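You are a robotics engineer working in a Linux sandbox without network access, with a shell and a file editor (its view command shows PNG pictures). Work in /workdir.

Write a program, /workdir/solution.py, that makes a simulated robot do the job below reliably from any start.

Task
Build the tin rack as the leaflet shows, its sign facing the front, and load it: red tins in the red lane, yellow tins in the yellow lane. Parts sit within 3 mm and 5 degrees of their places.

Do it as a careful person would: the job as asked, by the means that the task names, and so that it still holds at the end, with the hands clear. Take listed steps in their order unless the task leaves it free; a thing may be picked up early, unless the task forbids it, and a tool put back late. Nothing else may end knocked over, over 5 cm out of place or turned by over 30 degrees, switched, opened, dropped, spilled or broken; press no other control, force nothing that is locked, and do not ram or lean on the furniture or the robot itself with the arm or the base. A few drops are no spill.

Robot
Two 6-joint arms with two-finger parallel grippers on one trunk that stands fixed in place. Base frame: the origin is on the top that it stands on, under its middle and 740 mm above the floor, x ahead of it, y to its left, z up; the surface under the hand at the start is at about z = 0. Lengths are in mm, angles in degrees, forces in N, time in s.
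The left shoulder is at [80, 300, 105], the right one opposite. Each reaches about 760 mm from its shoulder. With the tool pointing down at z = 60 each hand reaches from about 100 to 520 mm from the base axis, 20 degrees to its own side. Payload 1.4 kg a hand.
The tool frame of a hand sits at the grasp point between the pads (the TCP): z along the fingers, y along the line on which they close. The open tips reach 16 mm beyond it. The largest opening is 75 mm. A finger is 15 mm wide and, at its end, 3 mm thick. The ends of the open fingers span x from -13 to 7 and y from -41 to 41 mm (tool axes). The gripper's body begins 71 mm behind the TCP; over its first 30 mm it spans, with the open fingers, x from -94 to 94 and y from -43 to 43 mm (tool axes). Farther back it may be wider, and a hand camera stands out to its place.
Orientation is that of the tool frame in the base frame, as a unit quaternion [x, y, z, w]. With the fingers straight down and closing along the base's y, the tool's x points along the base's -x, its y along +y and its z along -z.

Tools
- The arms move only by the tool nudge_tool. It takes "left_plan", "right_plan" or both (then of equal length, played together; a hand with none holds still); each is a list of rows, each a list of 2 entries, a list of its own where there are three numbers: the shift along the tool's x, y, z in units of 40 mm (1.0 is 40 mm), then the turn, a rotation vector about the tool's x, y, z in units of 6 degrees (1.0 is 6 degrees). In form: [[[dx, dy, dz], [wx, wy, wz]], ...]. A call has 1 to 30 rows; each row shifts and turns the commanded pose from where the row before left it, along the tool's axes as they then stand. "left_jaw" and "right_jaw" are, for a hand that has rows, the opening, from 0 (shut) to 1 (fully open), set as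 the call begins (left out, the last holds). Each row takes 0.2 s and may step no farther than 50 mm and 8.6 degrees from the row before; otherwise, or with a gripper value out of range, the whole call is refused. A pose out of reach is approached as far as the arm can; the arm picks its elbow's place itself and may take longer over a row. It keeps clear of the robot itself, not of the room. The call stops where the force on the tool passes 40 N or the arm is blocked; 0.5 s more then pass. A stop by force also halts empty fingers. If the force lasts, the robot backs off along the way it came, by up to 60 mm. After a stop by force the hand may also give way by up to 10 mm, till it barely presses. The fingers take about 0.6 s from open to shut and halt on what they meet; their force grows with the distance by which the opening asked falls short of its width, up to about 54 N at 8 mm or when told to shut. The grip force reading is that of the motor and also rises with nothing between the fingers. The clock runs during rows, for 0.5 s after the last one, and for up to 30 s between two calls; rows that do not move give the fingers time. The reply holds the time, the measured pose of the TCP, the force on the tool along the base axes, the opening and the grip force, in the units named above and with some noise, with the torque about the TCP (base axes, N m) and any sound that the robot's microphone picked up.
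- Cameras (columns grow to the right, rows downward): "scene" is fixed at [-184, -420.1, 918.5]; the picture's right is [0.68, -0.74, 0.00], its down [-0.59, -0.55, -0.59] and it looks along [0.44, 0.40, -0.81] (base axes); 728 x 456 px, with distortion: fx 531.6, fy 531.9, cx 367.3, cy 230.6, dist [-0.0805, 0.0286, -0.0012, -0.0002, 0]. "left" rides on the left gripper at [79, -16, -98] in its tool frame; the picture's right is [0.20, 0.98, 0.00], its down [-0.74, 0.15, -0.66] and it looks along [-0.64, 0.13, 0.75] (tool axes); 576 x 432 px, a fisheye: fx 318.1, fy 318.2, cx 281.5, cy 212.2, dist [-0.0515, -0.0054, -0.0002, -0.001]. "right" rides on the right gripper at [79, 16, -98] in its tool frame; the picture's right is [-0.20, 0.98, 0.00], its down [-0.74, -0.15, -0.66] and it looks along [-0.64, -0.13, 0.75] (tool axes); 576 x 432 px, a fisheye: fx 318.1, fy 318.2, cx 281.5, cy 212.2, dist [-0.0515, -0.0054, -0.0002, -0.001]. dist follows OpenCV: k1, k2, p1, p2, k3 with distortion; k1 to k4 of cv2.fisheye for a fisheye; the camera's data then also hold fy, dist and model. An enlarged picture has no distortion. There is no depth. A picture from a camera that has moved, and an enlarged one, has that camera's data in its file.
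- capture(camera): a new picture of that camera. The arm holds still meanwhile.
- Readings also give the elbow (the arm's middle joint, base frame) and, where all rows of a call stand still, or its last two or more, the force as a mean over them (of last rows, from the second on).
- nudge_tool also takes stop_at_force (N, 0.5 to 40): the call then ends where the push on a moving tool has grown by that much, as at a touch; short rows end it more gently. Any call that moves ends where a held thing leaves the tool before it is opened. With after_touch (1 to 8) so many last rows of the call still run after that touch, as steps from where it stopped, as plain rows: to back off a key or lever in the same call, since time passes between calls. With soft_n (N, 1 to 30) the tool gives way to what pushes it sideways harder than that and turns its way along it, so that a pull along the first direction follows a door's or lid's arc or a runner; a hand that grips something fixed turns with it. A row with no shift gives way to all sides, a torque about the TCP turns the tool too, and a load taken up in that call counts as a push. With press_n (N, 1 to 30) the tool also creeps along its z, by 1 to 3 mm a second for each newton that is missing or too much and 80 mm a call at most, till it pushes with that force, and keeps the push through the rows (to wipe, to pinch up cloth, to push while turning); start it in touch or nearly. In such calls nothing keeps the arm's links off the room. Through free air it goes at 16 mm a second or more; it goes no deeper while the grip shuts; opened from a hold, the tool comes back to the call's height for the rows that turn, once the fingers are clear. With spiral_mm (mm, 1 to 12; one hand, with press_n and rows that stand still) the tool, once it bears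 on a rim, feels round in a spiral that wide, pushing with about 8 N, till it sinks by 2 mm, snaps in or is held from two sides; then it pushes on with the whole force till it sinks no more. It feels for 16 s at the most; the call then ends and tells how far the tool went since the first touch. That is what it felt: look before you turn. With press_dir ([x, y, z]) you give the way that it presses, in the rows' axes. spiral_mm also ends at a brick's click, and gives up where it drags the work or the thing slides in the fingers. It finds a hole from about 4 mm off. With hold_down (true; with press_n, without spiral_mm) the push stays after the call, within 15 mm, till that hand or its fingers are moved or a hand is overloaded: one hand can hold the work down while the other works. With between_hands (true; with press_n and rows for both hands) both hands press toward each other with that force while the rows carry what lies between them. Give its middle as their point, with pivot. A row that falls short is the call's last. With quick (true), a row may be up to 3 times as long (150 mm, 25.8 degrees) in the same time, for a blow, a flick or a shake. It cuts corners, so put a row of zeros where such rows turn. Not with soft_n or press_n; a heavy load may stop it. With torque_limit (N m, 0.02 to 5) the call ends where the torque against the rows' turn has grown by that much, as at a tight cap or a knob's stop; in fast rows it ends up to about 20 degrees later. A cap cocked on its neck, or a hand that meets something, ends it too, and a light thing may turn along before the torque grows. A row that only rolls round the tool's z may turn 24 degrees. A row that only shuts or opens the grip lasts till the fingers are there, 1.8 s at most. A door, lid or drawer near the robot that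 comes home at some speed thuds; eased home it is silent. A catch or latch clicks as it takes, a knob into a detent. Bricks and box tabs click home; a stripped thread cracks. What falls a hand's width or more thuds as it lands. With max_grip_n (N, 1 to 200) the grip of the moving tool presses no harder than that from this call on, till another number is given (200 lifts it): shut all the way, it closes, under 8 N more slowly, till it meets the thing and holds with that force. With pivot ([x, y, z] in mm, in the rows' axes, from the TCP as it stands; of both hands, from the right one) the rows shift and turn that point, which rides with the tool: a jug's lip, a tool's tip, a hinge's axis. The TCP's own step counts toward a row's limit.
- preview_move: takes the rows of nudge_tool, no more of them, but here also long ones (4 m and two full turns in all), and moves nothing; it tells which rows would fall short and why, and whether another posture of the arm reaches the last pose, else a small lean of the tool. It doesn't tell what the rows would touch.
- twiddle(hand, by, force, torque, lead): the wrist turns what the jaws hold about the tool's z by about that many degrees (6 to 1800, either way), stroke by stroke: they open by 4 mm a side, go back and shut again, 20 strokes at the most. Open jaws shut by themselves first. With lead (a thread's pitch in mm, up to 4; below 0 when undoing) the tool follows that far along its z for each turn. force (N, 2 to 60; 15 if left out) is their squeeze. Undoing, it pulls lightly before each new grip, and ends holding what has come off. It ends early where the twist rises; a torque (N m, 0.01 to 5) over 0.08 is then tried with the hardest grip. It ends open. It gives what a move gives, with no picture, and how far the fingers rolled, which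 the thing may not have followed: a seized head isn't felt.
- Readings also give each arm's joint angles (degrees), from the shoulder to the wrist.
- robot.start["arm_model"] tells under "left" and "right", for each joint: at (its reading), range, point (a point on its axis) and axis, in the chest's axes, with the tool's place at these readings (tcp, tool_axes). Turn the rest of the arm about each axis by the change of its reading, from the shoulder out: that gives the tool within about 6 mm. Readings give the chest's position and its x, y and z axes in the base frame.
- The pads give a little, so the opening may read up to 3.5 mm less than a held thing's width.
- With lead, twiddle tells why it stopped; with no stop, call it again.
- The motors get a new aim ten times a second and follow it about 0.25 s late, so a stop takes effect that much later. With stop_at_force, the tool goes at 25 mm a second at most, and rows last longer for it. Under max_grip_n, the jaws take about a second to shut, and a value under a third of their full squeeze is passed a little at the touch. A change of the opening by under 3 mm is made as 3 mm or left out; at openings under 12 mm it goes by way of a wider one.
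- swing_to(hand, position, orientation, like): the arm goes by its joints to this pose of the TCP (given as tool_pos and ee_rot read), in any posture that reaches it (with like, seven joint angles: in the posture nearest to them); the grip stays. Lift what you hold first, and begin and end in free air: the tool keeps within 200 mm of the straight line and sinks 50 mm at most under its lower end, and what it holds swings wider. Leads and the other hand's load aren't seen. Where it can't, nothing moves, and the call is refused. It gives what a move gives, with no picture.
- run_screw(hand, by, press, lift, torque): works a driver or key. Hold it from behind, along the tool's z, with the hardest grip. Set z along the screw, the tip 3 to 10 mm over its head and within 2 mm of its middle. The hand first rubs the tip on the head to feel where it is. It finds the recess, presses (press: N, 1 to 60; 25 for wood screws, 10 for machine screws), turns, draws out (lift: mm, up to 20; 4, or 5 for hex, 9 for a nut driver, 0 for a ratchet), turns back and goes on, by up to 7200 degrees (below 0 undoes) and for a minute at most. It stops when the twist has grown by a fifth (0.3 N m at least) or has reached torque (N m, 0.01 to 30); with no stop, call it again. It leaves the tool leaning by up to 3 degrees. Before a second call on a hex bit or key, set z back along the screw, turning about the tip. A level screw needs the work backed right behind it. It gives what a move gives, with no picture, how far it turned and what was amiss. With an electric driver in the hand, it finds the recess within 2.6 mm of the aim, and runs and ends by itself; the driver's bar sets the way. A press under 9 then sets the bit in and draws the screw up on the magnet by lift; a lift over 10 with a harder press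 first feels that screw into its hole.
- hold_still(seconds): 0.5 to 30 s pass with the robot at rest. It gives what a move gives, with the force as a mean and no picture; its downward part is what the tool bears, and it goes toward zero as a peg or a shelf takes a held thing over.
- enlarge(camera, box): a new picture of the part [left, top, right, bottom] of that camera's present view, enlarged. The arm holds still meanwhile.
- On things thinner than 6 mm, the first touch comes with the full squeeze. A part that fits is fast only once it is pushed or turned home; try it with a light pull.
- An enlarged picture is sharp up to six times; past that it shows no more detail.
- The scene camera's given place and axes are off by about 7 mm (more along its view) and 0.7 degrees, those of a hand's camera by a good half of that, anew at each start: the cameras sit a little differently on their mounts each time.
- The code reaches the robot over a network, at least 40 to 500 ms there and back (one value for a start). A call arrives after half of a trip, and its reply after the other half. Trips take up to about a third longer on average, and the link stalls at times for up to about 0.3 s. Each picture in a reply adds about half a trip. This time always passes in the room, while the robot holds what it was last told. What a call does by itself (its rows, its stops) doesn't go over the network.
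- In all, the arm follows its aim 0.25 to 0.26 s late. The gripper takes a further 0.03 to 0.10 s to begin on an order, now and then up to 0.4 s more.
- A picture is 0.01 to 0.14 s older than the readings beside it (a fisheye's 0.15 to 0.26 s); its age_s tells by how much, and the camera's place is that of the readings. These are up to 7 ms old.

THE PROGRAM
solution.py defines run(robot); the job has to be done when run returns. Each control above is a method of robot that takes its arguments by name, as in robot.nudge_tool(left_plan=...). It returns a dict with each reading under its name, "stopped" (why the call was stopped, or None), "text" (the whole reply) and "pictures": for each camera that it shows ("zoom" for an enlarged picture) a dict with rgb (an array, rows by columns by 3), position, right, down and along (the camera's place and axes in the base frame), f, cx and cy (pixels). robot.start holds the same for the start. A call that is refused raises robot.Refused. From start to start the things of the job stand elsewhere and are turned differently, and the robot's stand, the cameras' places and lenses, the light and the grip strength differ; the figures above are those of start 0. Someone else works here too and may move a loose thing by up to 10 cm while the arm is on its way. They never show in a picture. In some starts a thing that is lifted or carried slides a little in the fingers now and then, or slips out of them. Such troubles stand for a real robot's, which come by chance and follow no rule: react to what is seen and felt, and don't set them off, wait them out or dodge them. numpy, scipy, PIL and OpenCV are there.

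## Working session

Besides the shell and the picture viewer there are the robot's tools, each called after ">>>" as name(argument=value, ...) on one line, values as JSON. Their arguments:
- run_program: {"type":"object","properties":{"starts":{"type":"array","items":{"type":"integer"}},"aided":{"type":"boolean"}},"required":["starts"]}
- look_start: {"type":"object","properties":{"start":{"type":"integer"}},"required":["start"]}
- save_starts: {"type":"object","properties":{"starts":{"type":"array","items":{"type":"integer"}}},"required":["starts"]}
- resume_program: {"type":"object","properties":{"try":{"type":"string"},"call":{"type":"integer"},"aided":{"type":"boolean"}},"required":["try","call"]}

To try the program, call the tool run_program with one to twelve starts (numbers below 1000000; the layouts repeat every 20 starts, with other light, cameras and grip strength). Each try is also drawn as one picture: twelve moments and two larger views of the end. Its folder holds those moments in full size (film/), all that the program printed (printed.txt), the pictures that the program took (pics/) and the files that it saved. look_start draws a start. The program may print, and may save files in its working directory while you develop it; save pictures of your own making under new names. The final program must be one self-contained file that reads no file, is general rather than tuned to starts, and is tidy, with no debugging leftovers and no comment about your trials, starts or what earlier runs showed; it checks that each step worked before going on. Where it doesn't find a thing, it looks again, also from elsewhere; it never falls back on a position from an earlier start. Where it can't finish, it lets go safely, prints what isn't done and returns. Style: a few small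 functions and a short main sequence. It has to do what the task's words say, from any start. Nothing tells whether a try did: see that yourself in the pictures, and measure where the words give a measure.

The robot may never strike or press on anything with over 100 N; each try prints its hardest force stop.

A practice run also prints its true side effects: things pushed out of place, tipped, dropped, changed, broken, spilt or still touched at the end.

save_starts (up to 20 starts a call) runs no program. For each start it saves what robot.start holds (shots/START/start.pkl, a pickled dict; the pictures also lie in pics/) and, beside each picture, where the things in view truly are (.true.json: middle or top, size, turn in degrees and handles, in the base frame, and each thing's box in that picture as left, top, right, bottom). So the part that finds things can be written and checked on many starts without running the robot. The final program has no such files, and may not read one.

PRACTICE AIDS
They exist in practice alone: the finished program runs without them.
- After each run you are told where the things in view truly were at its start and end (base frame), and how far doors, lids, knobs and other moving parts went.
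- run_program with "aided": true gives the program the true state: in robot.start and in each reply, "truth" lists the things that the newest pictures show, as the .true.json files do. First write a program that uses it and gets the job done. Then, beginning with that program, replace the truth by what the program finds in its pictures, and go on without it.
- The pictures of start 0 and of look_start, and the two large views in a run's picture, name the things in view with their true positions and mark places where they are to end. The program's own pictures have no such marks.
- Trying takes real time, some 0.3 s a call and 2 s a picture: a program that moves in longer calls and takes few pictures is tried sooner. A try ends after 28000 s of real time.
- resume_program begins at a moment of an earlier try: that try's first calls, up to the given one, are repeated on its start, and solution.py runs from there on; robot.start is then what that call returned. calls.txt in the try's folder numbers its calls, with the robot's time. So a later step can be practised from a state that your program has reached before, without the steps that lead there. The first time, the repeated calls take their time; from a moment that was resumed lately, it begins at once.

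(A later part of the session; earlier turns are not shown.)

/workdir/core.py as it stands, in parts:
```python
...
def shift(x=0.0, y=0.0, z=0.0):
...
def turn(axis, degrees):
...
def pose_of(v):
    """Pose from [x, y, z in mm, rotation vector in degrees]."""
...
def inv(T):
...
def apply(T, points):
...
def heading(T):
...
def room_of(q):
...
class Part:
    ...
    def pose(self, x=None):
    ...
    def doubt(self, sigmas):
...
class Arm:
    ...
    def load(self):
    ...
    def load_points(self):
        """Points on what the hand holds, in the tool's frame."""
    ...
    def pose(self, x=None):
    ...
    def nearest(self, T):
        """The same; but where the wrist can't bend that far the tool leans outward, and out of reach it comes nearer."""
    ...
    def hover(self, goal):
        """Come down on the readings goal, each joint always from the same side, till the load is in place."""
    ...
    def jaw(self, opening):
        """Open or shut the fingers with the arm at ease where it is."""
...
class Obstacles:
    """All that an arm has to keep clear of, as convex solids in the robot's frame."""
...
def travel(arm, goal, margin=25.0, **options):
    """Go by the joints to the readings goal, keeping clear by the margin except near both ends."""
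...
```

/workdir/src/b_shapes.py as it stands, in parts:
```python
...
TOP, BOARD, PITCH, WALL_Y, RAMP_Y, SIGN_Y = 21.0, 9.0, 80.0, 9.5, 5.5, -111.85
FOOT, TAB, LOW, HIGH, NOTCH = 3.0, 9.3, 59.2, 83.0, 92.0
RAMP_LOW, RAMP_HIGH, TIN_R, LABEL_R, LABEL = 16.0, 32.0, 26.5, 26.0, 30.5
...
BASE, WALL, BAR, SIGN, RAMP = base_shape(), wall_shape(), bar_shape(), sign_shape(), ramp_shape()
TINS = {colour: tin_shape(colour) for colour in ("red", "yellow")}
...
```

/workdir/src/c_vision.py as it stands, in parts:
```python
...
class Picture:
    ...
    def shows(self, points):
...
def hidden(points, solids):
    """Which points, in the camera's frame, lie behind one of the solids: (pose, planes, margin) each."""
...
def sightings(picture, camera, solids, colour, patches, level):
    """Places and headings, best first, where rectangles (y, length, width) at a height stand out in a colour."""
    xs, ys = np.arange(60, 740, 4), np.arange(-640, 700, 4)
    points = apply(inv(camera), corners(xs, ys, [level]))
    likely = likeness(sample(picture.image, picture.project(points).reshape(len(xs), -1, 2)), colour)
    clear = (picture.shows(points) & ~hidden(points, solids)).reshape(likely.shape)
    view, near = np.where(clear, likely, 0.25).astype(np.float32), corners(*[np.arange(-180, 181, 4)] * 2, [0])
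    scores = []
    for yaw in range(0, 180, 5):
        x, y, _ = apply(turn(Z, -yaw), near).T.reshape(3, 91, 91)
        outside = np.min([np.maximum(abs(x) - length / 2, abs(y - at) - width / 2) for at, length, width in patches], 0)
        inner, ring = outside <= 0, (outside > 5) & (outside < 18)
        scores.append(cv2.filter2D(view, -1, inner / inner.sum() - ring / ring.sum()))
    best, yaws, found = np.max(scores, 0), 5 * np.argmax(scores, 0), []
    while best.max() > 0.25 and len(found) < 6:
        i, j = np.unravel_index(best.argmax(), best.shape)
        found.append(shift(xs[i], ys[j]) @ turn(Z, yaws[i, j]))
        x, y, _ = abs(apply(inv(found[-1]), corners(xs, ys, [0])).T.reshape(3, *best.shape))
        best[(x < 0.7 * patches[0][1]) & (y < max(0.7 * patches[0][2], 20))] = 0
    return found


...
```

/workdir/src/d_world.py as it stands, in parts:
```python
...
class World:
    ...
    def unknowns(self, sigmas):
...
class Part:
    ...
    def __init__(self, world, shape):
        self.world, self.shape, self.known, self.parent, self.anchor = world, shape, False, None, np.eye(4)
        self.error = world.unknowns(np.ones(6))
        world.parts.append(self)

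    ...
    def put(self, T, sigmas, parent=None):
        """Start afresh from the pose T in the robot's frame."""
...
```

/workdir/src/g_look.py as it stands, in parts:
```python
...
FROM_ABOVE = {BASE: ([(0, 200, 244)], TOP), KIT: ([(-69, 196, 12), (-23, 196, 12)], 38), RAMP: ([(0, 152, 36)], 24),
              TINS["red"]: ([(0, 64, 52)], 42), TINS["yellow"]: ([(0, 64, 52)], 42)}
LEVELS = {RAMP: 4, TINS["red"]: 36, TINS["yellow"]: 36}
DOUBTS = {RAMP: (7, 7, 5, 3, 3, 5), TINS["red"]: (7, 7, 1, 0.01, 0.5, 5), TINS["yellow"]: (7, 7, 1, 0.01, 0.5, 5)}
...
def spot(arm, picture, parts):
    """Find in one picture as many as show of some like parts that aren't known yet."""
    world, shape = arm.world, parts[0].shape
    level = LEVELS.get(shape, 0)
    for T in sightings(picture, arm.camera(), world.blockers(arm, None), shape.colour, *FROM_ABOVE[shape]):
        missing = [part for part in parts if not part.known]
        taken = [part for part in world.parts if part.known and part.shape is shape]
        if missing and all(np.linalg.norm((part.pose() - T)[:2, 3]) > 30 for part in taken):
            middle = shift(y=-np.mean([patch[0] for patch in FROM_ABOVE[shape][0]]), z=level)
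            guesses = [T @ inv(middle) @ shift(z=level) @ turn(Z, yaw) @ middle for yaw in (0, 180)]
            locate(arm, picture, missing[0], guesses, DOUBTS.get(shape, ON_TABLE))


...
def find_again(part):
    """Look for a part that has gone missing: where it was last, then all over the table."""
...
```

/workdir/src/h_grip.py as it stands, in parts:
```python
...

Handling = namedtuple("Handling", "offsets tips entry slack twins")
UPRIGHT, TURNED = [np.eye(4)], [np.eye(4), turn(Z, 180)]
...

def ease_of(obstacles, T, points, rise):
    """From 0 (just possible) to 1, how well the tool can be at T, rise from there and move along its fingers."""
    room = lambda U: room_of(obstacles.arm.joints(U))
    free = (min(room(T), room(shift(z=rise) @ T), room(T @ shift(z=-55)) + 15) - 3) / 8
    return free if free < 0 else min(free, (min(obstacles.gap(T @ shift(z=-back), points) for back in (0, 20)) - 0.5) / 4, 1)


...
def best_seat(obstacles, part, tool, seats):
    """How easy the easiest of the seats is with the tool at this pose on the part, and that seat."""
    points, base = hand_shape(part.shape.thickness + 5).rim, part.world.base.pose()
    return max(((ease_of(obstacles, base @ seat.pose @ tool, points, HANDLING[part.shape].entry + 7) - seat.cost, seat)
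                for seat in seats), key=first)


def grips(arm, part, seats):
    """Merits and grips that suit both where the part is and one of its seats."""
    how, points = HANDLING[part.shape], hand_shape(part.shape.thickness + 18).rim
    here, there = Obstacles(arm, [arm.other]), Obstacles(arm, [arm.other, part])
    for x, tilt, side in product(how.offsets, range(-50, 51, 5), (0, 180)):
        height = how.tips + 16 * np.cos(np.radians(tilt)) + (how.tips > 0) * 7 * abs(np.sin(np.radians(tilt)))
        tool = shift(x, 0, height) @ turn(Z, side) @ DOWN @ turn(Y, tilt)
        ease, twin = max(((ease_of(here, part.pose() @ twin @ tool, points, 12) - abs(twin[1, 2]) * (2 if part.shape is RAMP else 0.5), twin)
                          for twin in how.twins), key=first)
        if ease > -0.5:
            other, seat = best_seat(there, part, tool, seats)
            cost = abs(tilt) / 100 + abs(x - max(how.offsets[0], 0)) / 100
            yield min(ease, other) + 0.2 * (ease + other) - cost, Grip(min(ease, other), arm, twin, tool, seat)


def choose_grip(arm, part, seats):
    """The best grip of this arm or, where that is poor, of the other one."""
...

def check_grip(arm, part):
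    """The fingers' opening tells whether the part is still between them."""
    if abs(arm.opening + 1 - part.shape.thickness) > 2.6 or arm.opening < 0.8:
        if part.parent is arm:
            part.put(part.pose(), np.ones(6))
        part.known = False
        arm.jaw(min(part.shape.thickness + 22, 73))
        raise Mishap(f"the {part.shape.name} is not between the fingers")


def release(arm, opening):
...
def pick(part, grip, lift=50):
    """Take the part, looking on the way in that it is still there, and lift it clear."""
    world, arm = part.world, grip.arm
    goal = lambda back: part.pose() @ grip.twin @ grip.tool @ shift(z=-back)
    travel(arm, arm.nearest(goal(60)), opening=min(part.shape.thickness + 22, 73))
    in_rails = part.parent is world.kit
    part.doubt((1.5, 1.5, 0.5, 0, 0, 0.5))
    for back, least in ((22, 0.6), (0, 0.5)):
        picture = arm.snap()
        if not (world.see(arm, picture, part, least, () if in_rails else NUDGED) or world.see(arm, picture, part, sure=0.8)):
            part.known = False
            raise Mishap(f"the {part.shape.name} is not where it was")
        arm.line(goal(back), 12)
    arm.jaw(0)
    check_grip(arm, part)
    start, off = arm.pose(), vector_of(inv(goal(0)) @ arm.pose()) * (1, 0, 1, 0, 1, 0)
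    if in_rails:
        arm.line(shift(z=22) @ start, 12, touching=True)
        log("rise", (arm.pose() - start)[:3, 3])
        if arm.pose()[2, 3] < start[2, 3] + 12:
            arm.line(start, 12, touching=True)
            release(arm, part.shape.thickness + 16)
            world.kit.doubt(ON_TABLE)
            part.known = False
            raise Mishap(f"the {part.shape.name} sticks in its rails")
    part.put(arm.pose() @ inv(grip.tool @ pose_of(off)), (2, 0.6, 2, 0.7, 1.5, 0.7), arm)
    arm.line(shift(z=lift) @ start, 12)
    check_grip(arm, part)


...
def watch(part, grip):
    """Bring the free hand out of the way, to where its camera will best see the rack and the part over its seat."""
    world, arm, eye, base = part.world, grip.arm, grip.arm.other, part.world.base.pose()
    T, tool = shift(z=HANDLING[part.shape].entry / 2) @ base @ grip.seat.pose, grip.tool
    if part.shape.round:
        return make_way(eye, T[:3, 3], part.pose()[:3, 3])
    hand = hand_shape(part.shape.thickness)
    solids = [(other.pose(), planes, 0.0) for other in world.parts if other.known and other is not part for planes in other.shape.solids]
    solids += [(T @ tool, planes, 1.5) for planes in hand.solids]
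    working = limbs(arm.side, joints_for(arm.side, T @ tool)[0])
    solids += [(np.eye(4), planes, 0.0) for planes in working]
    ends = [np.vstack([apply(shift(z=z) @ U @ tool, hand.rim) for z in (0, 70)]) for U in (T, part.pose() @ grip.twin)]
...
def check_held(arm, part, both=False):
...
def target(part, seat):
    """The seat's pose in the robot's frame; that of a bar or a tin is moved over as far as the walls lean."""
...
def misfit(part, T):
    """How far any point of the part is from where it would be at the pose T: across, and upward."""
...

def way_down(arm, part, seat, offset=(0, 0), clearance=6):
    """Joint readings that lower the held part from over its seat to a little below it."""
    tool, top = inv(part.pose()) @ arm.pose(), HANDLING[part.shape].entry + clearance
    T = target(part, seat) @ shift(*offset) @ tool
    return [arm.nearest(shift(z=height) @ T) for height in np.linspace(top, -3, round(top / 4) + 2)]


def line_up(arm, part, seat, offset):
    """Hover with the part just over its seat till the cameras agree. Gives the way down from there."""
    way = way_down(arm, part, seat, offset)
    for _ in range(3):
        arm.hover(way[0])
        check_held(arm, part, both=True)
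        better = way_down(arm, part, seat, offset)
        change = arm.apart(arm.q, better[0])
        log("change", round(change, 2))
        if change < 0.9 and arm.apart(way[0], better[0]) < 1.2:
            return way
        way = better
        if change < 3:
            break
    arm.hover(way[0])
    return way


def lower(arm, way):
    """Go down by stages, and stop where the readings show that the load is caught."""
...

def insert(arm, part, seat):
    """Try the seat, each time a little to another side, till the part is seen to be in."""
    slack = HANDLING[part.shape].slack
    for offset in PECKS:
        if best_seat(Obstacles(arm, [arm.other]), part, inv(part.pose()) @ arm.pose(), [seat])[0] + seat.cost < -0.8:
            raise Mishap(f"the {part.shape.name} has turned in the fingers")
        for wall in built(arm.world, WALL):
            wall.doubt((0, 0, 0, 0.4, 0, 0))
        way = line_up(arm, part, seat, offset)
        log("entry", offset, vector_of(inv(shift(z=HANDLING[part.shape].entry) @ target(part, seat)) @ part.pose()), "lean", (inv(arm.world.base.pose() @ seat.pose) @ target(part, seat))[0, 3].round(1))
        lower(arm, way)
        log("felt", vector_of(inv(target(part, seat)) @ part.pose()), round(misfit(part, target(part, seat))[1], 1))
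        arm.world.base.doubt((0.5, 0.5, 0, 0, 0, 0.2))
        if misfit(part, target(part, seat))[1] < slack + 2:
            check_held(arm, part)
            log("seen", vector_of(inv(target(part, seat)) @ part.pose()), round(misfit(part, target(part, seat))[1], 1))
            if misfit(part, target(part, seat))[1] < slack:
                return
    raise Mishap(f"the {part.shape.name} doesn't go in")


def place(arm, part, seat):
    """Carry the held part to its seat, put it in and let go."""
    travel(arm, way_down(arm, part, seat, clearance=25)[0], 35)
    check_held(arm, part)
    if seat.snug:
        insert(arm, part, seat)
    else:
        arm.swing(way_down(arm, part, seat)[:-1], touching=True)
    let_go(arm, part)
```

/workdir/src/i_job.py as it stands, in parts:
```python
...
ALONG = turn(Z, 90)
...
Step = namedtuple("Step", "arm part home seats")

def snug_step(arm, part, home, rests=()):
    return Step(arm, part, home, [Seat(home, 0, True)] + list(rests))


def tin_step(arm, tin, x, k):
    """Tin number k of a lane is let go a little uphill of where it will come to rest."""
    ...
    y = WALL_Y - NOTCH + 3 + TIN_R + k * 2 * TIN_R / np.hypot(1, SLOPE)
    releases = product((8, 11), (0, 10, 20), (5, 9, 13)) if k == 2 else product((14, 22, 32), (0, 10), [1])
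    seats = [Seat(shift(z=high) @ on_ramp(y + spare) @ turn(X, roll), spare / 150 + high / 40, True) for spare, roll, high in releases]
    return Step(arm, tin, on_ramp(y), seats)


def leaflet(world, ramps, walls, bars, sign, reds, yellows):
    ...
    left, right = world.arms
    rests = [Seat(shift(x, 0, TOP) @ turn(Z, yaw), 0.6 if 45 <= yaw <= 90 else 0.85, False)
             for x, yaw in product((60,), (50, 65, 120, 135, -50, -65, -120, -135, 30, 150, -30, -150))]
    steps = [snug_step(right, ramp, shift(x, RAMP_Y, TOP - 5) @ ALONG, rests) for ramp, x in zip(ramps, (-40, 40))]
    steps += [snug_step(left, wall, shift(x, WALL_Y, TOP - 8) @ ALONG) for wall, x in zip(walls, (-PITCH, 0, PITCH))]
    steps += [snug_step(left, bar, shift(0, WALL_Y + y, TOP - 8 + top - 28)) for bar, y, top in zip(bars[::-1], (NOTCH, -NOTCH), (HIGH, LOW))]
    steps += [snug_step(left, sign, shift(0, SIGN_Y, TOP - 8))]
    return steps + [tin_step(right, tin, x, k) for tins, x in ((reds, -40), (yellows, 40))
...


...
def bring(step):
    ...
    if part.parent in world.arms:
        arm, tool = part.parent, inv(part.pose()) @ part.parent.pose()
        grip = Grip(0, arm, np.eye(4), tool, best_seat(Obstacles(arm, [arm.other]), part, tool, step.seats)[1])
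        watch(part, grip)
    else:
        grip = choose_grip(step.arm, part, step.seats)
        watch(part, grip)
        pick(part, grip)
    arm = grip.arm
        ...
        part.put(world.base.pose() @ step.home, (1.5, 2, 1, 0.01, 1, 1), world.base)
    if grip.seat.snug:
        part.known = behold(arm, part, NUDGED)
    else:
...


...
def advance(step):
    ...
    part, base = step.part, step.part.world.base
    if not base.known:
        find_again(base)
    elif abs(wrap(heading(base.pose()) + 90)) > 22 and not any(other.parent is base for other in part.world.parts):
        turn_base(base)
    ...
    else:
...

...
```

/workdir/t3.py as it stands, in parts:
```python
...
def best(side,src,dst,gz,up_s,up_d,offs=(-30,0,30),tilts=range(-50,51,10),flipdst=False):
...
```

```bash
cd /workdir; cp -r src src_v3; python3 - <<'P'
import re
def sub(f,a,b,n=1):
    s=open(f).read(); assert s.count(a)>=1,(f,a); open(f,'w').write(s.replace(a,b) if n==0 else s.replace(a,b,n))
g='src/g_look.py'; h='src/h_grip.py'; i='src/i_job.py'; c='src/c_vision.py'
sub(c,"clear = (picture.shows(points) & ~hidden(points, solids)).reshape(likely.shape)",
      "clear = (picture.shows(points) & ~hidden(points, solids) & (np.linalg.norm(points, axis=1) < 700)).reshape(likely.shape)")
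sub(g,"""        if missing and all(np.linalg.norm((part.pose() - T)[:2, 3]) > 30 for part in taken):
""","""        on_leaflet = T[0, 3] > 500 and T[1, 3] > world.base.pose()[1, 3] - 215
        if missing and not on_leaflet and all(np.linalg.norm((part.pose() - T)[:2, 3]) > 30 for part in taken):
""")
s=open(h).read()
a=s.index('Handling = namedtuple'); b=s.index('def ease_of')
s=s[:a]+'''Handling = namedtuple("Handling", "offsets tips twins slack dip bite")
UPRIGHT, TURNED = [np.eye(4)], [np.eye(4), turn(Z, 180)]
LEANING = [shift(z=17) @ turn(X, lean) @ shift(z=abs(lean) / 4 - 17) for lean in (0, -8, 8, -16, 16)]
ROLLED = [turn(Z, yaw) @ turn(X, roll) for yaw in (0, 180) for roll in range(-30, 31, 10)]
HANDLING = {WALL: Handling((5, -10, 20), 25, UPRIGHT, 4, 4, 6), RAMP: Handling((12, 25, 0), 8.5, LEANING, 3, 4, 5),
            BAR: Handling((-36, -26, -16, 16, 26, 36), 15, TURNED, 5, 0, 8),
            SIGN: Handling((-36, -26, -16, 16, 26, 36), 15, UPRIGHT, 4, 5, 6),
            **{tin: Handling((0, -6, 6, -12, 12), -17, ROLLED, 14, 12, 8) for tin in TINS.values()}}
SLID = (5, 0, 10, 0, 4, 0), (10, 0, 15, 0, 20, 0)
PECKS = [(0, 0)] + [(1.5 * size * x, 1.2 * size * y) for size in (1, 2) for x, y in ((1, 1), (-1, -1), (1, -1), (-1, 1))]
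Seat = namedtuple("Seat", "pose cost depth end", defaults=(0, 1))
Grip = namedtuple("Grip", "ease arm twin tool seat")


'''+s[b:]
a=s.index('def way_down'); b=s.index('def line_up')
s=s[:a]+'''def way_down(arm, part, seat, offset=(0, 0), clearance=6):
    """Joint readings that take the held part from over its seat to a little below it.

    One corner dips in first and is pushed to its end of the seat; then the part is levelled.
    """
    how, rim, T = HANDLING[part.shape], part.shape.rim, target(part, seat) @ shift(*offset)
    corner = shift(*T[:3, 3]) @ turn(Z, heading(T)) @ shift(*rim[np.argmax(rim @ (seat.end, 0, -10))] * (1, 0, 1))
    tool, inside = inv(corner) @ T @ inv(part.pose()) @ arm.pose(), max(seat.depth - how.bite, 0)
    dip = seat.end * how.dip * (seat.depth > 0)
    push = 5.5 * np.sign(dip)
    stages = np.array([(-push, seat.depth + clearance, dip), (-push, inside, dip), (push, inside, dip), (push, inside, 0), (0, inside, 0), (0, -3, 0)])
    way = [stages[0]] + [point for a, b in zip(stages, stages[1:]) for point in np.linspace(a, b, int(abs(b - a).max() / 3.6 + 1.99))[1:]]
    return [arm.nearest(corner @ shift(along, 0, height) @ turn(Y, tilt) @ tool) for along, height, tilt in way]


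'''+s[b:]
open(h,'w').write(s)
sub(h,"HANDLING[part.shape].entry + 7)","seat.depth + 7)")
sub(h,"shift(z=HANDLING[part.shape].entry / 2) @ base","shift(z=grip.seat.depth / 2) @ base")
sub(h,"shift(z=HANDLING[part.shape].entry) @ target","shift(z=seat.depth) @ target")
sub(h,"cost = abs(tilt) / 100 + abs(x - max(how.offsets[0], 0)) / 100","cost = abs(tilt) / 100 + abs(x - max(how.offsets[0], 0)) / 100 + inv(tool)[0, 3] / 300")
sub(h,"part.doubt((1.5, 1.5, 0.5, 0, 0, 0.5))","part.doubt((4 if part.shape.round else 1.5, 1.5, 0.5, 0, 0, 0.5))")
sub(h,"""    travel(arm, way_down(arm, part, seat, clearance=25)[0], 35)
    check_held(arm, part)
    if seat.snug:""","""    seat = max((seat._replace(end=end) for end in (1, -1)), key=lambda seat: room_of(way_down(arm, part, seat, clearance=25)[0]))
    travel(arm, way_down(arm, part, seat, clearance=25)[0], 35)
    check_held(arm, part)
    if seat.depth:""")
sub(i,"""def snug_step(arm, part, home, rests=()):
    return Step(arm, part, home, [Seat(home, 0, True)] + list(rests))
""","""def snug_step(arm, part, home, depth, rests=()):
    return Step(arm, part, home, [Seat(home, 0, depth)] + list(rests))
""")
sub(i,"""    seats = [Seat(shift(z=high) @ on_ramp(y + spare) @ turn(X, roll), spare / 150 + high / 40, True) for spare, roll, high in releases]
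""","""    depth = lambda y: TOP - 8 + np.interp(y - WALL_Y, (-66, 74), (LOW, HIGH)) + TIN_R - on_ramp(y)[2, 3]
    seats = [Seat(shift(z=high) @ on_ramp(y + spare) @ turn(X, roll), spare / 150 + high / 40, depth(y + spare) - high)
             for spare, roll, high in releases]
""")
sub(i,"0.85, False)","0.85)")
sub(i,"@ ALONG, rests)","@ ALONG, 5, rests)")
sub(i,"shift(x, WALL_Y, TOP - 8) @ ALONG)","shift(x, WALL_Y, TOP - 8) @ ALONG, 8)")
sub(i,"TOP - 8 + top - 28))","TOP - 8 + top - 28), 28)")
sub(i,"shift(0, SIGN_Y, TOP - 8))","shift(0, SIGN_Y, TOP - 8), 8)")
sub(i,"if grip.seat.snug:","if grip.seat.depth:")
P
grep -n "snug\b\|\.entry" src/*.py; python3 build.py devrun.py; cat dryall.sh; time bash dryall.sh 2>&1 | tail -40
```

```text
export OMP_NUM_THREADS=1 OPENBLAS_NUM_THREADS=1
timeout 560 python3 dry.py 15,0,1,2,3,4,5,6,7,8 > /tmp/d1.txt 2>&1 &
timeout 560 python3 dry.py 9,10,11,12,13,14,16,17,18,19 > /tmp/d2.txt 2>&1; wait; cat /tmp/d1.txt /tmp/d2.txt | uniq
15 ok sim 551 calls 247 pics 107 cpu 22
0 ok sim 541 calls 241 pics 107 cpu 22
1 ok sim 543 calls 240 pics 107 cpu 23
2 ok sim 517 calls 229 pics 104 cpu 21
3 FAIL Mishap('gave up') <module> > run > do sim 319 calls 166 pics 58 cpu 13
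4 ok sim 545 calls 239 pics 112 cpu 24
5 ok sim 562 calls 248 pics 109 cpu 23
6 ok sim 521 calls 232 pics 105 cpu 22
7 ok sim 637 calls 280 pics 117 cpu 23
8 ok sim 537 calls 239 pics 107 cpu 23
9 ok sim 560 calls 248 pics 110 cpu 24
10 ok sim 545 calls 240 pics 112 cpu 25
11 ok sim 583 calls 260 pics 110 cpu 23
12 ok sim 531 calls 240 pics 107 cpu 23
13 ok sim 550 calls 241 pics 115 cpu 25
14 ok sim 608 calls 267 pics 119 cpu 27
16 ok sim 518 calls 230 pics 104 cpu 22
17 ok sim 525 calls 231 pics 105 cpu 21
18 ok sim 535 calls 239 pics 106 cpu 21
19 ok sim 544 calls 241 pics 106 cpu 22
real	3m54.800s
user	7m30.463s
sys	0m0.345s
```

```bash
cd /workdir; V=1 OMP_NUM_THREADS=1 python3 dry.py 3 2>&1 | grep -v watch | cut -c1-200 | head -20; for s in 0 5 8 14 17; do V=1 OMP_NUM_THREADS=1 python3 dry.py $s 2>&1 | grep "grip ramp" | cut -c1-150; echo; done
```

```text
      friction [0. 0. 0. 0. 0. 0.]
      friction [0. 0. 0. 0. 0. 0.]
      grip ramp 0.37 [12.    0.   25.47] [-0.17  0.   -0.98] [0. 1. 0.] [60.  0. 21.  0.  0. 50.] right
      grip ramp 0.4 [12.   0.  24.5] [-0.  0. -1.] [0. 1. 0.] [60.  0. 21.  0.  0. 50.] right
      grip ramp 0.4 [12.   0.  24.5] [-0.  0. -1.] [0. 1. 0.] [60.  0. 21.  0.  0. 50.] right
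      grip ramp 0.4 [12.   0.  24.5] [-0.  0. -1.] [0. 1. 0.] [60.  0. 21.  0.  0. 50.] right
      grip ramp 0.4 [12.   0.  24.5] [-0.  0. -1.] [0. 1. 0.] [60.  0. 21.  0.  0. 50.] right
      grip ramp 0.4 [12.   0.  24.5] [-0.  0. -1.] [0. 1. 0.] [60.  0. 21.  0.  0. 50.] right
      grip ramp 0.4 [12.   0.  24.5] [-0.  0. -1.] [0. 1. 0.] [60.  0. 21.  0.  0. 50.] right
      grip ramp 0.4 [12.   0.  24.5] [-0.  0. -1.] [0. 1. 0.] [60.  0. 21.  0.  0. 50.] right
      grip ramp 0.4 [12.   0.  24.5] [-0.  0. -1.] [0. 1. 0.] [60.  0. 21.  0.  0. 50.] right
      grip ramp 0.4 [12.   0.  24.5] [-0.  0. -1.] [0. 1. 0.] [60.  0. 21.  0.  0. 50.] right
      grip ramp 0.4 [12.   0.  24.5] [-0.  0. -1.] [0. 1. 0.] [60.  0. 21.  0.  0. 50.] right
      grip ramp 0.4 [12.   0.  24.5] [-0.  0. -1.] [0. 1. 0.] [60.  0. 21.  0.  0. 50.] right
      grip ramp 0.4 [12.   0.  24.5] [-0.  0. -1.] [0. 1. 0.] [60.  0. 21.  0.  0. 50.] right
      grip ramp 0.4 [12.   0.  24.5] [-0.  0. -1.] [0. 1. 0.] [60.  0. 21.  0.  0. 50.] right
      grip ramp 0.4 [12.   0.  24.5] [-0.  0. -1.] [0. 1. 0.] [60.  0. 21.  0.  0. 50.] right
      grip ramp 0.4 [12.   0.  24.5] [-0.  0. -1.] [0. 1. 0.] [60.  0. 21.  0.  0. 50.] right
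3 FAIL Mishap('gave up') <module> > run > do sim 319 calls 166 pics 58 cpu 13
      grip ramp 0.71 [ 0.    0.   25.93] [ 0.34 -0.   -0.94] [0. 1. 0.] [-40.    5.5  16.    0.    0.   90. ] right
      grip ramp 0.4 [12.   0.  24.5] [-0.  0. -1.] [0. 1. 0.] [60.  0. 21.  0.  0. 50.] right
      grip ramp 0.75 [12.   0.  24.5] [ 0.  0. -1.] [0. 1. 0.] [40.   5.5 16.   0.   0.  90. ] right

      grip ramp 0.4 [12.   0.  24.5] [-0.  0. -1.] [0. 1. 0.] [60.  0. 21.  0.  0. 50.] right
      grip ramp 0.75 [12.    0.   25.77] [ 0.26  0.   -0.97] [0. 1. 0.] [-40.    5.5  16.    0.    0.   90. ] right
      grip ramp 0.4 [12.   0.  24.5] [-0.  0. -1.] [0. 1. 0.] [60.  0. 21.  0.  0. 50.] right
      grip ramp 0.75 [12.   0.  24.5] [ 0.  0. -1.] [0. 1. 0.] [40.   5.5 16.   0.   0.  90. ] right

      grip ramp 0.72 [12.    0.   25.96] [ 0.42  0.   -0.91] [0.   0.99 0.14] [-40.    5.5  16.    0.    0.   90. ] right
      grip ramp 0.4 [12.   0.  24.5] [-0.  0. -1.] [0. 1. 0.] [60.  0. 21.  0.  0. 50.] right
      grip ramp 0.75 [12.    0.   25.05] [ 0.09  0.   -1.  ] [0. 1. 0.] [40.   5.5 16.   0.   0.  90. ] right

      grip ramp 0.15 [12.    0.   25.77] [-0.26  0.   -0.97] [0.   0.96 0.28] [ 60.   0.  21.   0.   0. -50.] right
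      grip ramp 0.4 [12.   0.  24.5] [-0.  0. -1.] [0. 1. 0.] [60.  0. 21.  0.  0. 50.] right
      grip ramp 0.75 [12.    0.   25.05] [ 0.09  0.   -1.  ] [0. 1. 0.] [-40.    5.5  16.    0.    0.   90. ] right
      grip ramp 0.4 [12.   0.  24.5] [-0.  0. -1.] [0. 1. 0.] [60.  0. 21.  0.  0. 50.] right
      grip ramp 0.75 [12.   0.  24.5] [ 0.  0. -1.] [0. 1. 0.] [40.   5.5 16.   0.   0.  90. ] right

      grip ramp 0.75 [12.    0.   25.77] [ 0.26  0.   -0.97] [0. 1. 0.] [-40.    5.5  16.    0.    0.   90. ] right
      grip ramp 0.75 [12.   0.  24.5] [ 0.  0. -1.] [0. 1. 0.] [40.   5.5 16.   0.   0.  90. ] right
```

```bash
cd /workdir; python3 - <<'P'
def sub(f,a,b,n=1):
    s=open(f).read(); assert s.count(a)>=1,(f,a); open(f,'w').write(s.replace(a,b,n))
h='src/h_grip.py'; i='src/i_job.py'
sub(h,"cost = abs(tilt) / 100 + abs(x - max(how.offsets[0], 0)) / 100 + inv(tool)[0, 3] / 300","cost = abs(tilt) / 100 + abs(x - max(how.offsets[0], 0)) / 100 + (part.shape in (BAR, SIGN)) * inv(tool)[0, 3] / 300")
sub(i,"""        grip = choose_grip(step.arm, part, step.seats)
""","""        worthwhile = [seat for seat in step.seats if seat.depth or misfit(part, world.base.pose() @ seat.pose)[0] > 30]
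        grip = choose_grip(step.arm, part, worthwhile)
""")
P
python3 build.py devrun.py;  for s in 3 14; do V=1 OMP_NUM_THREADS=1 python3 dry.py $s 2>&1 | grep "grip\|ok\|FAIL" | cut -c1-150; echo; done
```

```text
      grip ramp 0.37 [12.    0.   25.47] [-0.17  0.   -0.98] [0. 1. 0.] [60.  0. 21.  0.  0. 50.] right
      grip ramp 0.72 [12.    0.   25.62] [ 0.57  0.   -0.82] [ 0.    0.99 -0.14] [-40.    5.5  16.    0.    0.   90. ] right
      grip ramp 0.75 [12.    0.   25.47] [ 0.17  0.   -0.98] [0. 1. 0.] [40.   5.5 16.   0.   0.  90. ] right
      grip wall 1.0 [ 5.  0. 41.] [ 0.  0. -1.] [0. 1. 0.] [-80.    9.5  13.    0.    0.   90. ] left
      grip wall 1.0 [ 5.  0. 41.] [ 0.  0. -1.] [0. 1. 0.] [ 0.   9.5 13.   0.   0.  90. ] left
      grip wall 1.0 [ 5.  0. 41.] [ 0.  0. -1.] [0. 1. 0.] [80.   9.5 13.   0.   0.  90. ] left
      grip cross bar 0.88 [-26.     0.    32.27] [ 0.26  0.   -0.97] [0. 1. 0.] [  0.  101.5  68.    0.    0.    0. ] left
      grip cross bar 0.87 [-26.   0.  31.] [ 0.  0. -1.] [0. 1. 0.] [  0.  -82.5  44.2   0.    0.    0. ] left
      grip sign 0.62 [-16.   0.  31.] [ 0.  0. -1.] [0. 1. 0.] [   0.   -111.85   13.      0.      0.      0.  ] left
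      grip red tin 0.83 [ 6.   0.  -2.5] [-0.42  0.   -0.91] [0. 1. 0.] [-40.  -31.   63.8   0.    0.    0. ] right
      grip red tin 0.7 [12.   0.  -2.5] [-0.42  0.   -0.91] [0. 1. 0.] [-40.    13.71  68.51  10.     0.     0.  ] right
      grip red tin 0.4 [ 0.  0. -1.] [ 0.  0. -1.] [0. 1. 0.] [-40.    60.42  85.43  10.     0.     0.  ] left
      grip yellow tin 0.83 [ 0.    0.   -1.55] [-0.26  0.   -0.97] [0. 1. 0.] [ 40.  -31.   63.8   0.    0.    0. ] right
      grip yellow tin 0.88 [ 0.    0.   -1.55] [-0.26  0.   -0.97] [0. 1. 0.] [40.   13.71 68.51 10.    0.    0.  ] right
      grip yellow tin 0.3 [ 0.    0.   -1.96] [-0.34  0.   -0.94] [0. 1. 0.] [40.   60.42 85.43 10.    0.    0.  ] right
3 ok sim 546 calls 240 pics 105 cpu 24

      grip ramp 0.15 [12.    0.   25.96] [-0.42  0.   -0.91] [0. 1. 0.] [ 60.   0.  21.   0.   0. -50.] right
      grip ramp 0.4 [12.   0.  24.5] [-0.  0. -1.] [0. 1. 0.] [60.  0. 21.  0.  0. 50.] right
      grip ramp 0.75 [12.    0.   25.05] [ 0.09  0.   -1.  ] [0. 1. 0.] [-40.    5.5  16.    0.    0.   90. ] right
      grip ramp 0.4 [12.   0.  24.5] [-0.  0. -1.] [0. 1. 0.] [60.  0. 21.  0.  0. 50.] right
      grip ramp 0.75 [12.   0.  24.5] [ 0.  0. -1.] [0. 1. 0.] [40.   5.5 16.   0.   0.  90. ] right
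      grip wall 1.0 [ 5.  0. 41.] [ 0.  0. -1.] [0. 1. 0.] [-80.    9.5  13.    0.    0.   90. ] left
      grip wall 1.0 [ 5.    0.   41.97] [ 0.17  0.   -0.98] [0. 1. 0.] [ 0.   9.5 13.   0.   0.  90. ] left
      grip wall 1.0 [ 5.    0.   42.46] [ 0.42  0.   -0.91] [0. 1. 0.] [80.   9.5 13.   0.   0.  90. ] left
      grip cross bar 0.87 [-26.     0.    32.36] [ 0.5   0.   -0.87] [0. 1. 0.] [  0.  101.5  68.    0.    0.    0. ] left
      grip cross bar 0.87 [-26.     0.    31.55] [ 0.09  0.   -1.  ] [0. 1. 0.] [  0.  -82.5  44.2   0.    0.    0. ] left
      grip sign 0.62 [-16.   0.  31.] [ 0.  0. -1.] [0. 1. 0.] [   0.   -111.85   13.      0.      0.      0.  ] left
      grip red tin 0.83 [ 0.  0. -1.] [-0.  0. -1.] [0. 1. 0.] [-40.  -31.   63.8  10.    0.    0. ] right
      grip red tin 0.88 [ 0.    0.   -1.06] [-0.09  0.   -1.  ] [0. 1. 0.] [-40.    13.71  68.51  10.     0.     0.  ] right
      grip red tin 0.31 [ 0.    0.   -1.55] [-0.26  0.   -0.97] [0. 1. 0.] [-40.    60.42  85.43  10.     0.     0.  ] right
      grip yellow tin 0.83 [ 0.  0. -1.] [-0.  0. -1.] [0. 1. 0.] [ 40.  -31.   63.8  10.    0.    0. ] right
      grip yellow tin 0.88 [ 0.  0. -1.] [-0.  0. -1.] [0. 1. 0.] [40.   13.71 68.51 10.    0.    0.  ] right
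      grip yellow tin 0.4 [ 0.  0. -1.] [-0.  0. -1.] [0. 1. 0.] [40.   60.42 85.43 10.    0.    0.  ] right
14 ok sim 607 calls 267 pics 119 cpu 26
```

```bash
cd /workdir; python3 - <<'P'
def sub(f,a,b,n=1):
    s=open(f).read(); assert s.count(a)>=1,(f,a); open(f,'w').write(s.replace(a,b,n))
h='src/h_grip.py'; i='src/i_job.py'; d='src/d_world.py'; g='src/g_look.py'
sub(d,"""        self.error = world.unknowns(np.ones(6))
""","""        self.error, self.origin = world.unknowns(np.ones(6)), None
""")
sub(h,"""    part.put(arm.pose() @ inv(grip.tool @ pose_of(off)), (2""","""    part.origin = start, part.pose(), part.parent
    part.put(arm.pose() @ inv(grip.tool @ pose_of(off)), (2""")
sub(h,"""def insert(arm, part, seat):""",'''def put_back(arm):
    """Lower the load onto the place that it was taken from, and let go."""
    part, (tool, T, parent) = arm.load, arm.load.origin
    sunk = max(0, apply(T, part.shape.rim)[:, 2].min() - apply(tool, arm.load_points())[:, 2].min())
    way = [arm.nearest(shift(z=height) @ tool) for height in np.arange(50 + sunk, -3, -2.5)]
    travel(arm, way[0], 35)
    arm.hover(way[0])
    lower(arm, way)
    part.put(T, (5, 2, 1, 1, 1, 2), parent)
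    part.known = False
    arm.jaw(part.shape.thickness + 3)
    release(arm, part.shape.thickness + 12)


def insert(arm, part, seat):''')
sub(h,"""        if best_seat(Obstacles(arm, [arm.other]), part, inv(part.pose()) @ arm.pose(), [seat])[0] + seat.cost < -0.8:
""","""        if held_grip(part, [seat]).ease < -0.8:
""")
sub(h,"""def check_grip(arm, part):""",'''def held_grip(part, seats):
    """The grip that a hand has on the part now, with the seat that suits it best."""
    arm, tool = part.parent, inv(part.pose()) @ part.parent.pose()
    ease, seat = best_seat(Obstacles(arm, [arm.other]), part, tool, seats)
    return Grip(ease + seat.cost, arm, np.eye(4), tool, seat)


def check_grip(arm, part):''')
sub(i,"""        arm, tool = part.parent, inv(part.pose()) @ part.parent.pose()
        grip = Grip(0, arm, np.eye(4), tool, best_seat(Obstacles(arm, [arm.other]), part, tool, step.seats)[1])
        watch(part, grip)
""","""        grip = held_grip(part, step.seats)
        if grip.ease < -0.8 or world.troubles % 4 == 3:
            return put_back(grip.arm)
        watch(part, grip)
""")
sub(i,"""    if not base.known:
        find_again(base)
""","""    if base.parent:
        put_back(base.parent)
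    elif not base.known:
        find_again(base)
""")
sub(g,"""    level = LEVELS.get(shape, 0)
""","")
sub(g,"""            middle = shift(y=-np.mean([patch[0] for patch in FROM_ABOVE[shape][0]]), z=level)
            guesses = [T @ inv(middle) @ shift(z=level) @ turn(Z, yaw) @ middle for yaw in (0, 180)]
""","""            middle = shift(y=-np.mean([patch[0] for patch in FROM_ABOVE[shape][0]]))
            levels = LEVELS.get(shape, [0])[:None if world.troubles else 1]
            guesses = [T @ inv(middle) @ shift(z=level) @ turn(Z, yaw) @ middle for level in levels for yaw in (0, 180)]
""")
sub(g,"""LEVELS = {RAMP: 4, TINS["red"]: 36, TINS["yellow"]: 36}""","""LEVELS = {RAMP: (4, TOP), TINS["red"]: (36, TIN_R), TINS["yellow"]: (36, TIN_R)}""")
P
python3 - <<'P'
import numpy as np,sys
sys.path.insert(0,'/workdir')
P
grep -n "middle" src/g_look.py; python3 build.py devrun.py; echo "{}" > cfg.txt;  OMP_NUM_THREADS=1 python3 dry.py 15
```

```text
49:            middle = shift(y=-np.mean([patch[0] for patch in FROM_ABOVE[shape][0]]))
51:            guesses = [T @ inv(middle) @ shift(z=level) @ turn(Z, yaw) @ middle for level in levels for yaw in (0, 180)]
15 ok sim 551 calls 247 pics 107 cpu 21
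```

>>> run_program(starts=[47,44,45])

```text
start 47: the program ran to its end; ended at 1068 s after 602 calls; force stops 0; side effects: none; picture: runs/028_start47/film.png
truly, at the start (base frame, mm): tin rack base middle [339.0, 28.0, 11.0], turned 104.0 degrees; lane wall middle [307.0, 433.0, 51.0], turned -91.0 degrees; lane wall middle [307.0, 387.0, 51.0], turned -91.0 degrees; lane wall middle [306.0, 341.0, 51.0], turned -91.0 degrees; cross bar middle [305.0, 295.0, 27.0], turned -1.0 degrees; cross bar middle [304.0, 249.0, 27.0], turned -1.0 degrees; lane ramp middle [381.0, -493.0, 16.0], turned 59.0 degrees; lane ramp middle [348.0, -356.0, 25.0], turned 97.0 degrees; tomato paste tin middle [257.0, -157.0, 36.0], turned -89.0 degrees; tomato paste tin middle [345.0, -157.0, 36.0], turned -90.0 degrees; tomato paste tin middle [433.0, -157.0, 36.0], turned -90.0 degrees; chilli paste tin middle [257.0, -257.0, 36.0], turned -89.0 degrees; chilli paste tin middle [345.0, -257.0, 36.0], turned -89.0 degrees; chilli paste tin middle [433.0, -257.0, 36.0], turned -90.0 degrees; rack sign middle [303.0, 203.0, 27.0], turned -1.0 degrees; tin board middle [345.0, -270.0, 9.0], turned -90.0 degrees
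truly, at the end (base frame, mm): tin rack base middle [290.0, 34.0, 11.0], turned -91.0 degrees; lane wall middle [300.0, -46.0, 54.0], turned -91.0 degrees; lane wall middle [300.0, 34.0, 54.0], turned -91.0 degrees; lane wall middle [301.0, 114.0, 54.0], turned -91.0 degrees; cross bar middle [392.0, 33.0, 85.0], turned -91.0 degrees; cross bar middle [208.0, 35.0, 61.0], turned -91.0 degrees; lane ramp middle [296.0, -7.0, 31.0], turned -91.0 degrees; lane ramp middle [297.0, 73.0, 31.0], turned -91.0 degrees; tomato paste tin middle [344.0, 74.0, 71.0], turned 1.0 degrees; tomato paste tin middle [291.0, 75.0, 65.0], turned 1.0 degrees; tomato paste tin middle [238.0, 76.0, 59.0], turned 0.0 degrees; chilli paste tin middle [342.0, -5.0, 71.0], turned -1.0 degrees; chilli paste tin middle [290.0, -4.0, 65.0], turned -1.0 degrees; chilli paste tin middle [237.0, -3.0, 59.0], turned -1.0 degrees; rack sign middle [179.0, 36.0, 29.0], turned -91.0 degrees; tin board middle [345.0, -270.0, 9.0], turned -90.0 degrees
  step 7 call 359 the sign has turned in the fingers
done, real 1471

start 44: the program ran to its end; ended at 336 s after 226 calls; force stops 0; side effects: rack ramp0 is still touched; picture: runs/028_start44/film.png
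truly, at the start (base frame, mm): tin rack base middle [323.0, 27.0, 11.0], turned -91.0 degrees; lane wall middle [282.0, 420.0, 51.0], turned -86.0 degrees; lane wall middle [285.0, 374.0, 51.0], turned -86.0 degrees; lane wall middle [288.0, 328.0, 51.0], turned -86.0 degrees; cross bar middle [291.0, 282.0, 27.0], turned 4.0 degrees; cross bar middle [294.0, 236.0, 27.0], turned 4.0 degrees; lane ramp middle [310.0, -344.0, 25.0], turned -96.0 degrees; lane ramp middle [263.0, -445.0, 23.0], turned 128.0 degrees; tomato paste tin middle [241.0, -155.0, 36.0], turned -95.0 degrees; tomato paste tin middle [329.0, -164.0, 36.0], turned -95.0 degrees; tomato paste tin middle [416.0, -173.0, 36.0], turned -95.0 degrees; chilli paste tin middle [231.0, -254.0, 36.0], turned -95.0 degrees; chilli paste tin middle [319.0, -263.0, 36.0], turned -95.0 degrees; chilli paste tin middle [406.0, -272.0, 36.0], turned -96.0 degrees; rack sign middle [297.0, 190.0, 27.0], turned 4.0 degrees; tin board middle [317.0, -276.0, 9.0], turned -96.0 degrees
truly, at the end (base frame, mm): tin rack base middle [323.0, 27.0, 11.0], turned -91.0 degrees; lane wall middle [282.0, 420.0, 51.0], turned -86.0 degrees; lane wall middle [285.0, 374.0, 51.0], turned -86.0 degrees; lane wall middle [288.0, 328.0, 51.0], turned -86.0 degrees; cross bar middle [291.0, 282.0, 27.0], turned 4.0 degrees; cross bar middle [294.0, 236.0, 27.0], turned 4.0 degrees; lane ramp middle [334.0, 68.0, 77.0], turned 89.0 degrees; lane ramp middle [263.0, -445.0, 23.0], turned 128.0 degrees; tomato paste tin middle [241.0, -155.0, 36.0], turned -94.0 degrees; tomato paste tin middle [329.0, -164.0, 36.0], turned -97.0 degrees; tomato paste tin middle [416.0, -173.0, 36.0], turned -94.0 degrees; chilli paste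 tin middle [231.0, -254.0, 36.0], turned -95.0 degrees; chilli paste tin middle [319.0, -263.0, 36.0], turned -99.0 degrees; chilli paste tin middle [406.0, -272.0, 36.0], turned -103.0 degrees; rack sign middle [297.0, 190.0, 27.0], turned 4.0 degrees; plywood parts board middle [289.0, 305.0, 15.0], turned -86.0 degrees
  step 0 call 101 the ramp in the hand can't be made out
  step 0 call 108 the ramp in the hand can't be made out
  step 0 call 174 the ramp in the hand can't be made out
  step 0 call 225 the ramp in the hand can't be made out
STOPPED at step 0

start 45: the program ran to its end; ended at 1414 s after 754 calls; force stops 0; side effects: none; picture: runs/028_start45/film.png
truly, at the start (base frame, mm): tin rack base middle [307.0, 81.0, 11.0], turned -84.0 degrees; lane wall middle [345.0, 475.0, 51.0], turned -90.0 degrees; lane wall middle [345.0, 429.0, 51.0], turned -90.0 degrees; lane wall middle [345.0, 383.0, 51.0], turned -90.0 degrees; cross bar middle [345.0, 337.0, 27.0], turned 0.0 degrees; cross bar middle [345.0, 291.0, 27.0], turned 0.0 degrees; lane ramp middle [291.0, -429.0, 16.0], turned 90.0 degrees; lane ramp middle [484.0, -329.0, 25.0], turned 115.0 degrees; tomato paste tin middle [257.0, -107.0, 36.0], turned -103.0 degrees; tomato paste tin middle [345.0, -107.0, 36.0], turned -103.0 degrees; tomato paste tin middle [433.0, -107.0, 36.0], turned -103.0 degrees; chilli paste tin middle [257.0, -207.0, 36.0], turned -103.0 degrees; chilli paste tin middle [345.0, -207.0, 36.0], turned -103.0 degrees; chilli paste tin middle [433.0, -207.0, 36.0], turned -103.0 degrees; rack sign middle [345.0, 245.0, 27.0], turned 0.0 degrees; plywood parts board middle [345.0, 360.0, 15.0], turned -90.0 degrees
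truly, at the end (base frame, mm): tin rack base middle [307.0, 81.0, 11.0], turned -84.0 degrees; lane wall middle [325.0, 2.0, 54.0], turned -84.0 degrees; lane wall middle [316.0, 82.0, 54.0], turned -84.0 degrees; lane wall middle [308.0, 161.0, 54.0], turned -84.0 degrees; cross bar middle [408.0, 92.0, 85.0], turned -84.0 degrees; cross bar middle [224.0, 72.0, 61.0], turned -84.0 degrees; lane ramp middle [309.0, 122.0, 31.0], turned -84.0 degrees; lane ramp middle [317.0, 42.0, 31.0], turned -84.0 degrees; tomato paste tin middle [354.0, 126.0, 70.0], turned 6.0 degrees; tomato paste tin middle [302.0, 119.0, 65.0], turned 6.0 degrees; tomato paste tin middle [250.0, 113.0, 59.0], turned 6.0 degrees; chilli paste tin middle [363.0, 48.0, 70.0], turned 6.0 degrees; chilli paste tin middle [310.0, 42.0, 65.0], turned 6.0 degrees; chilli paste tin middle [258.0, 36.0, 59.0], turned 6.0 degrees; rack sign middle [196.0, 69.0, 29.0], turned -84.0 degrees; plywood parts board middle [345.0, 361.0, 15.0], turned -90.0 degrees
  step 0 call 53 stopped in row 6 (right hand): the held thing left the tool; the commanded pose is now the measured one
  step 0 call 189 the ramp doesn't go in
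  step 8 call 493 the red tin in the hand can't be made out
done, real 1809
```

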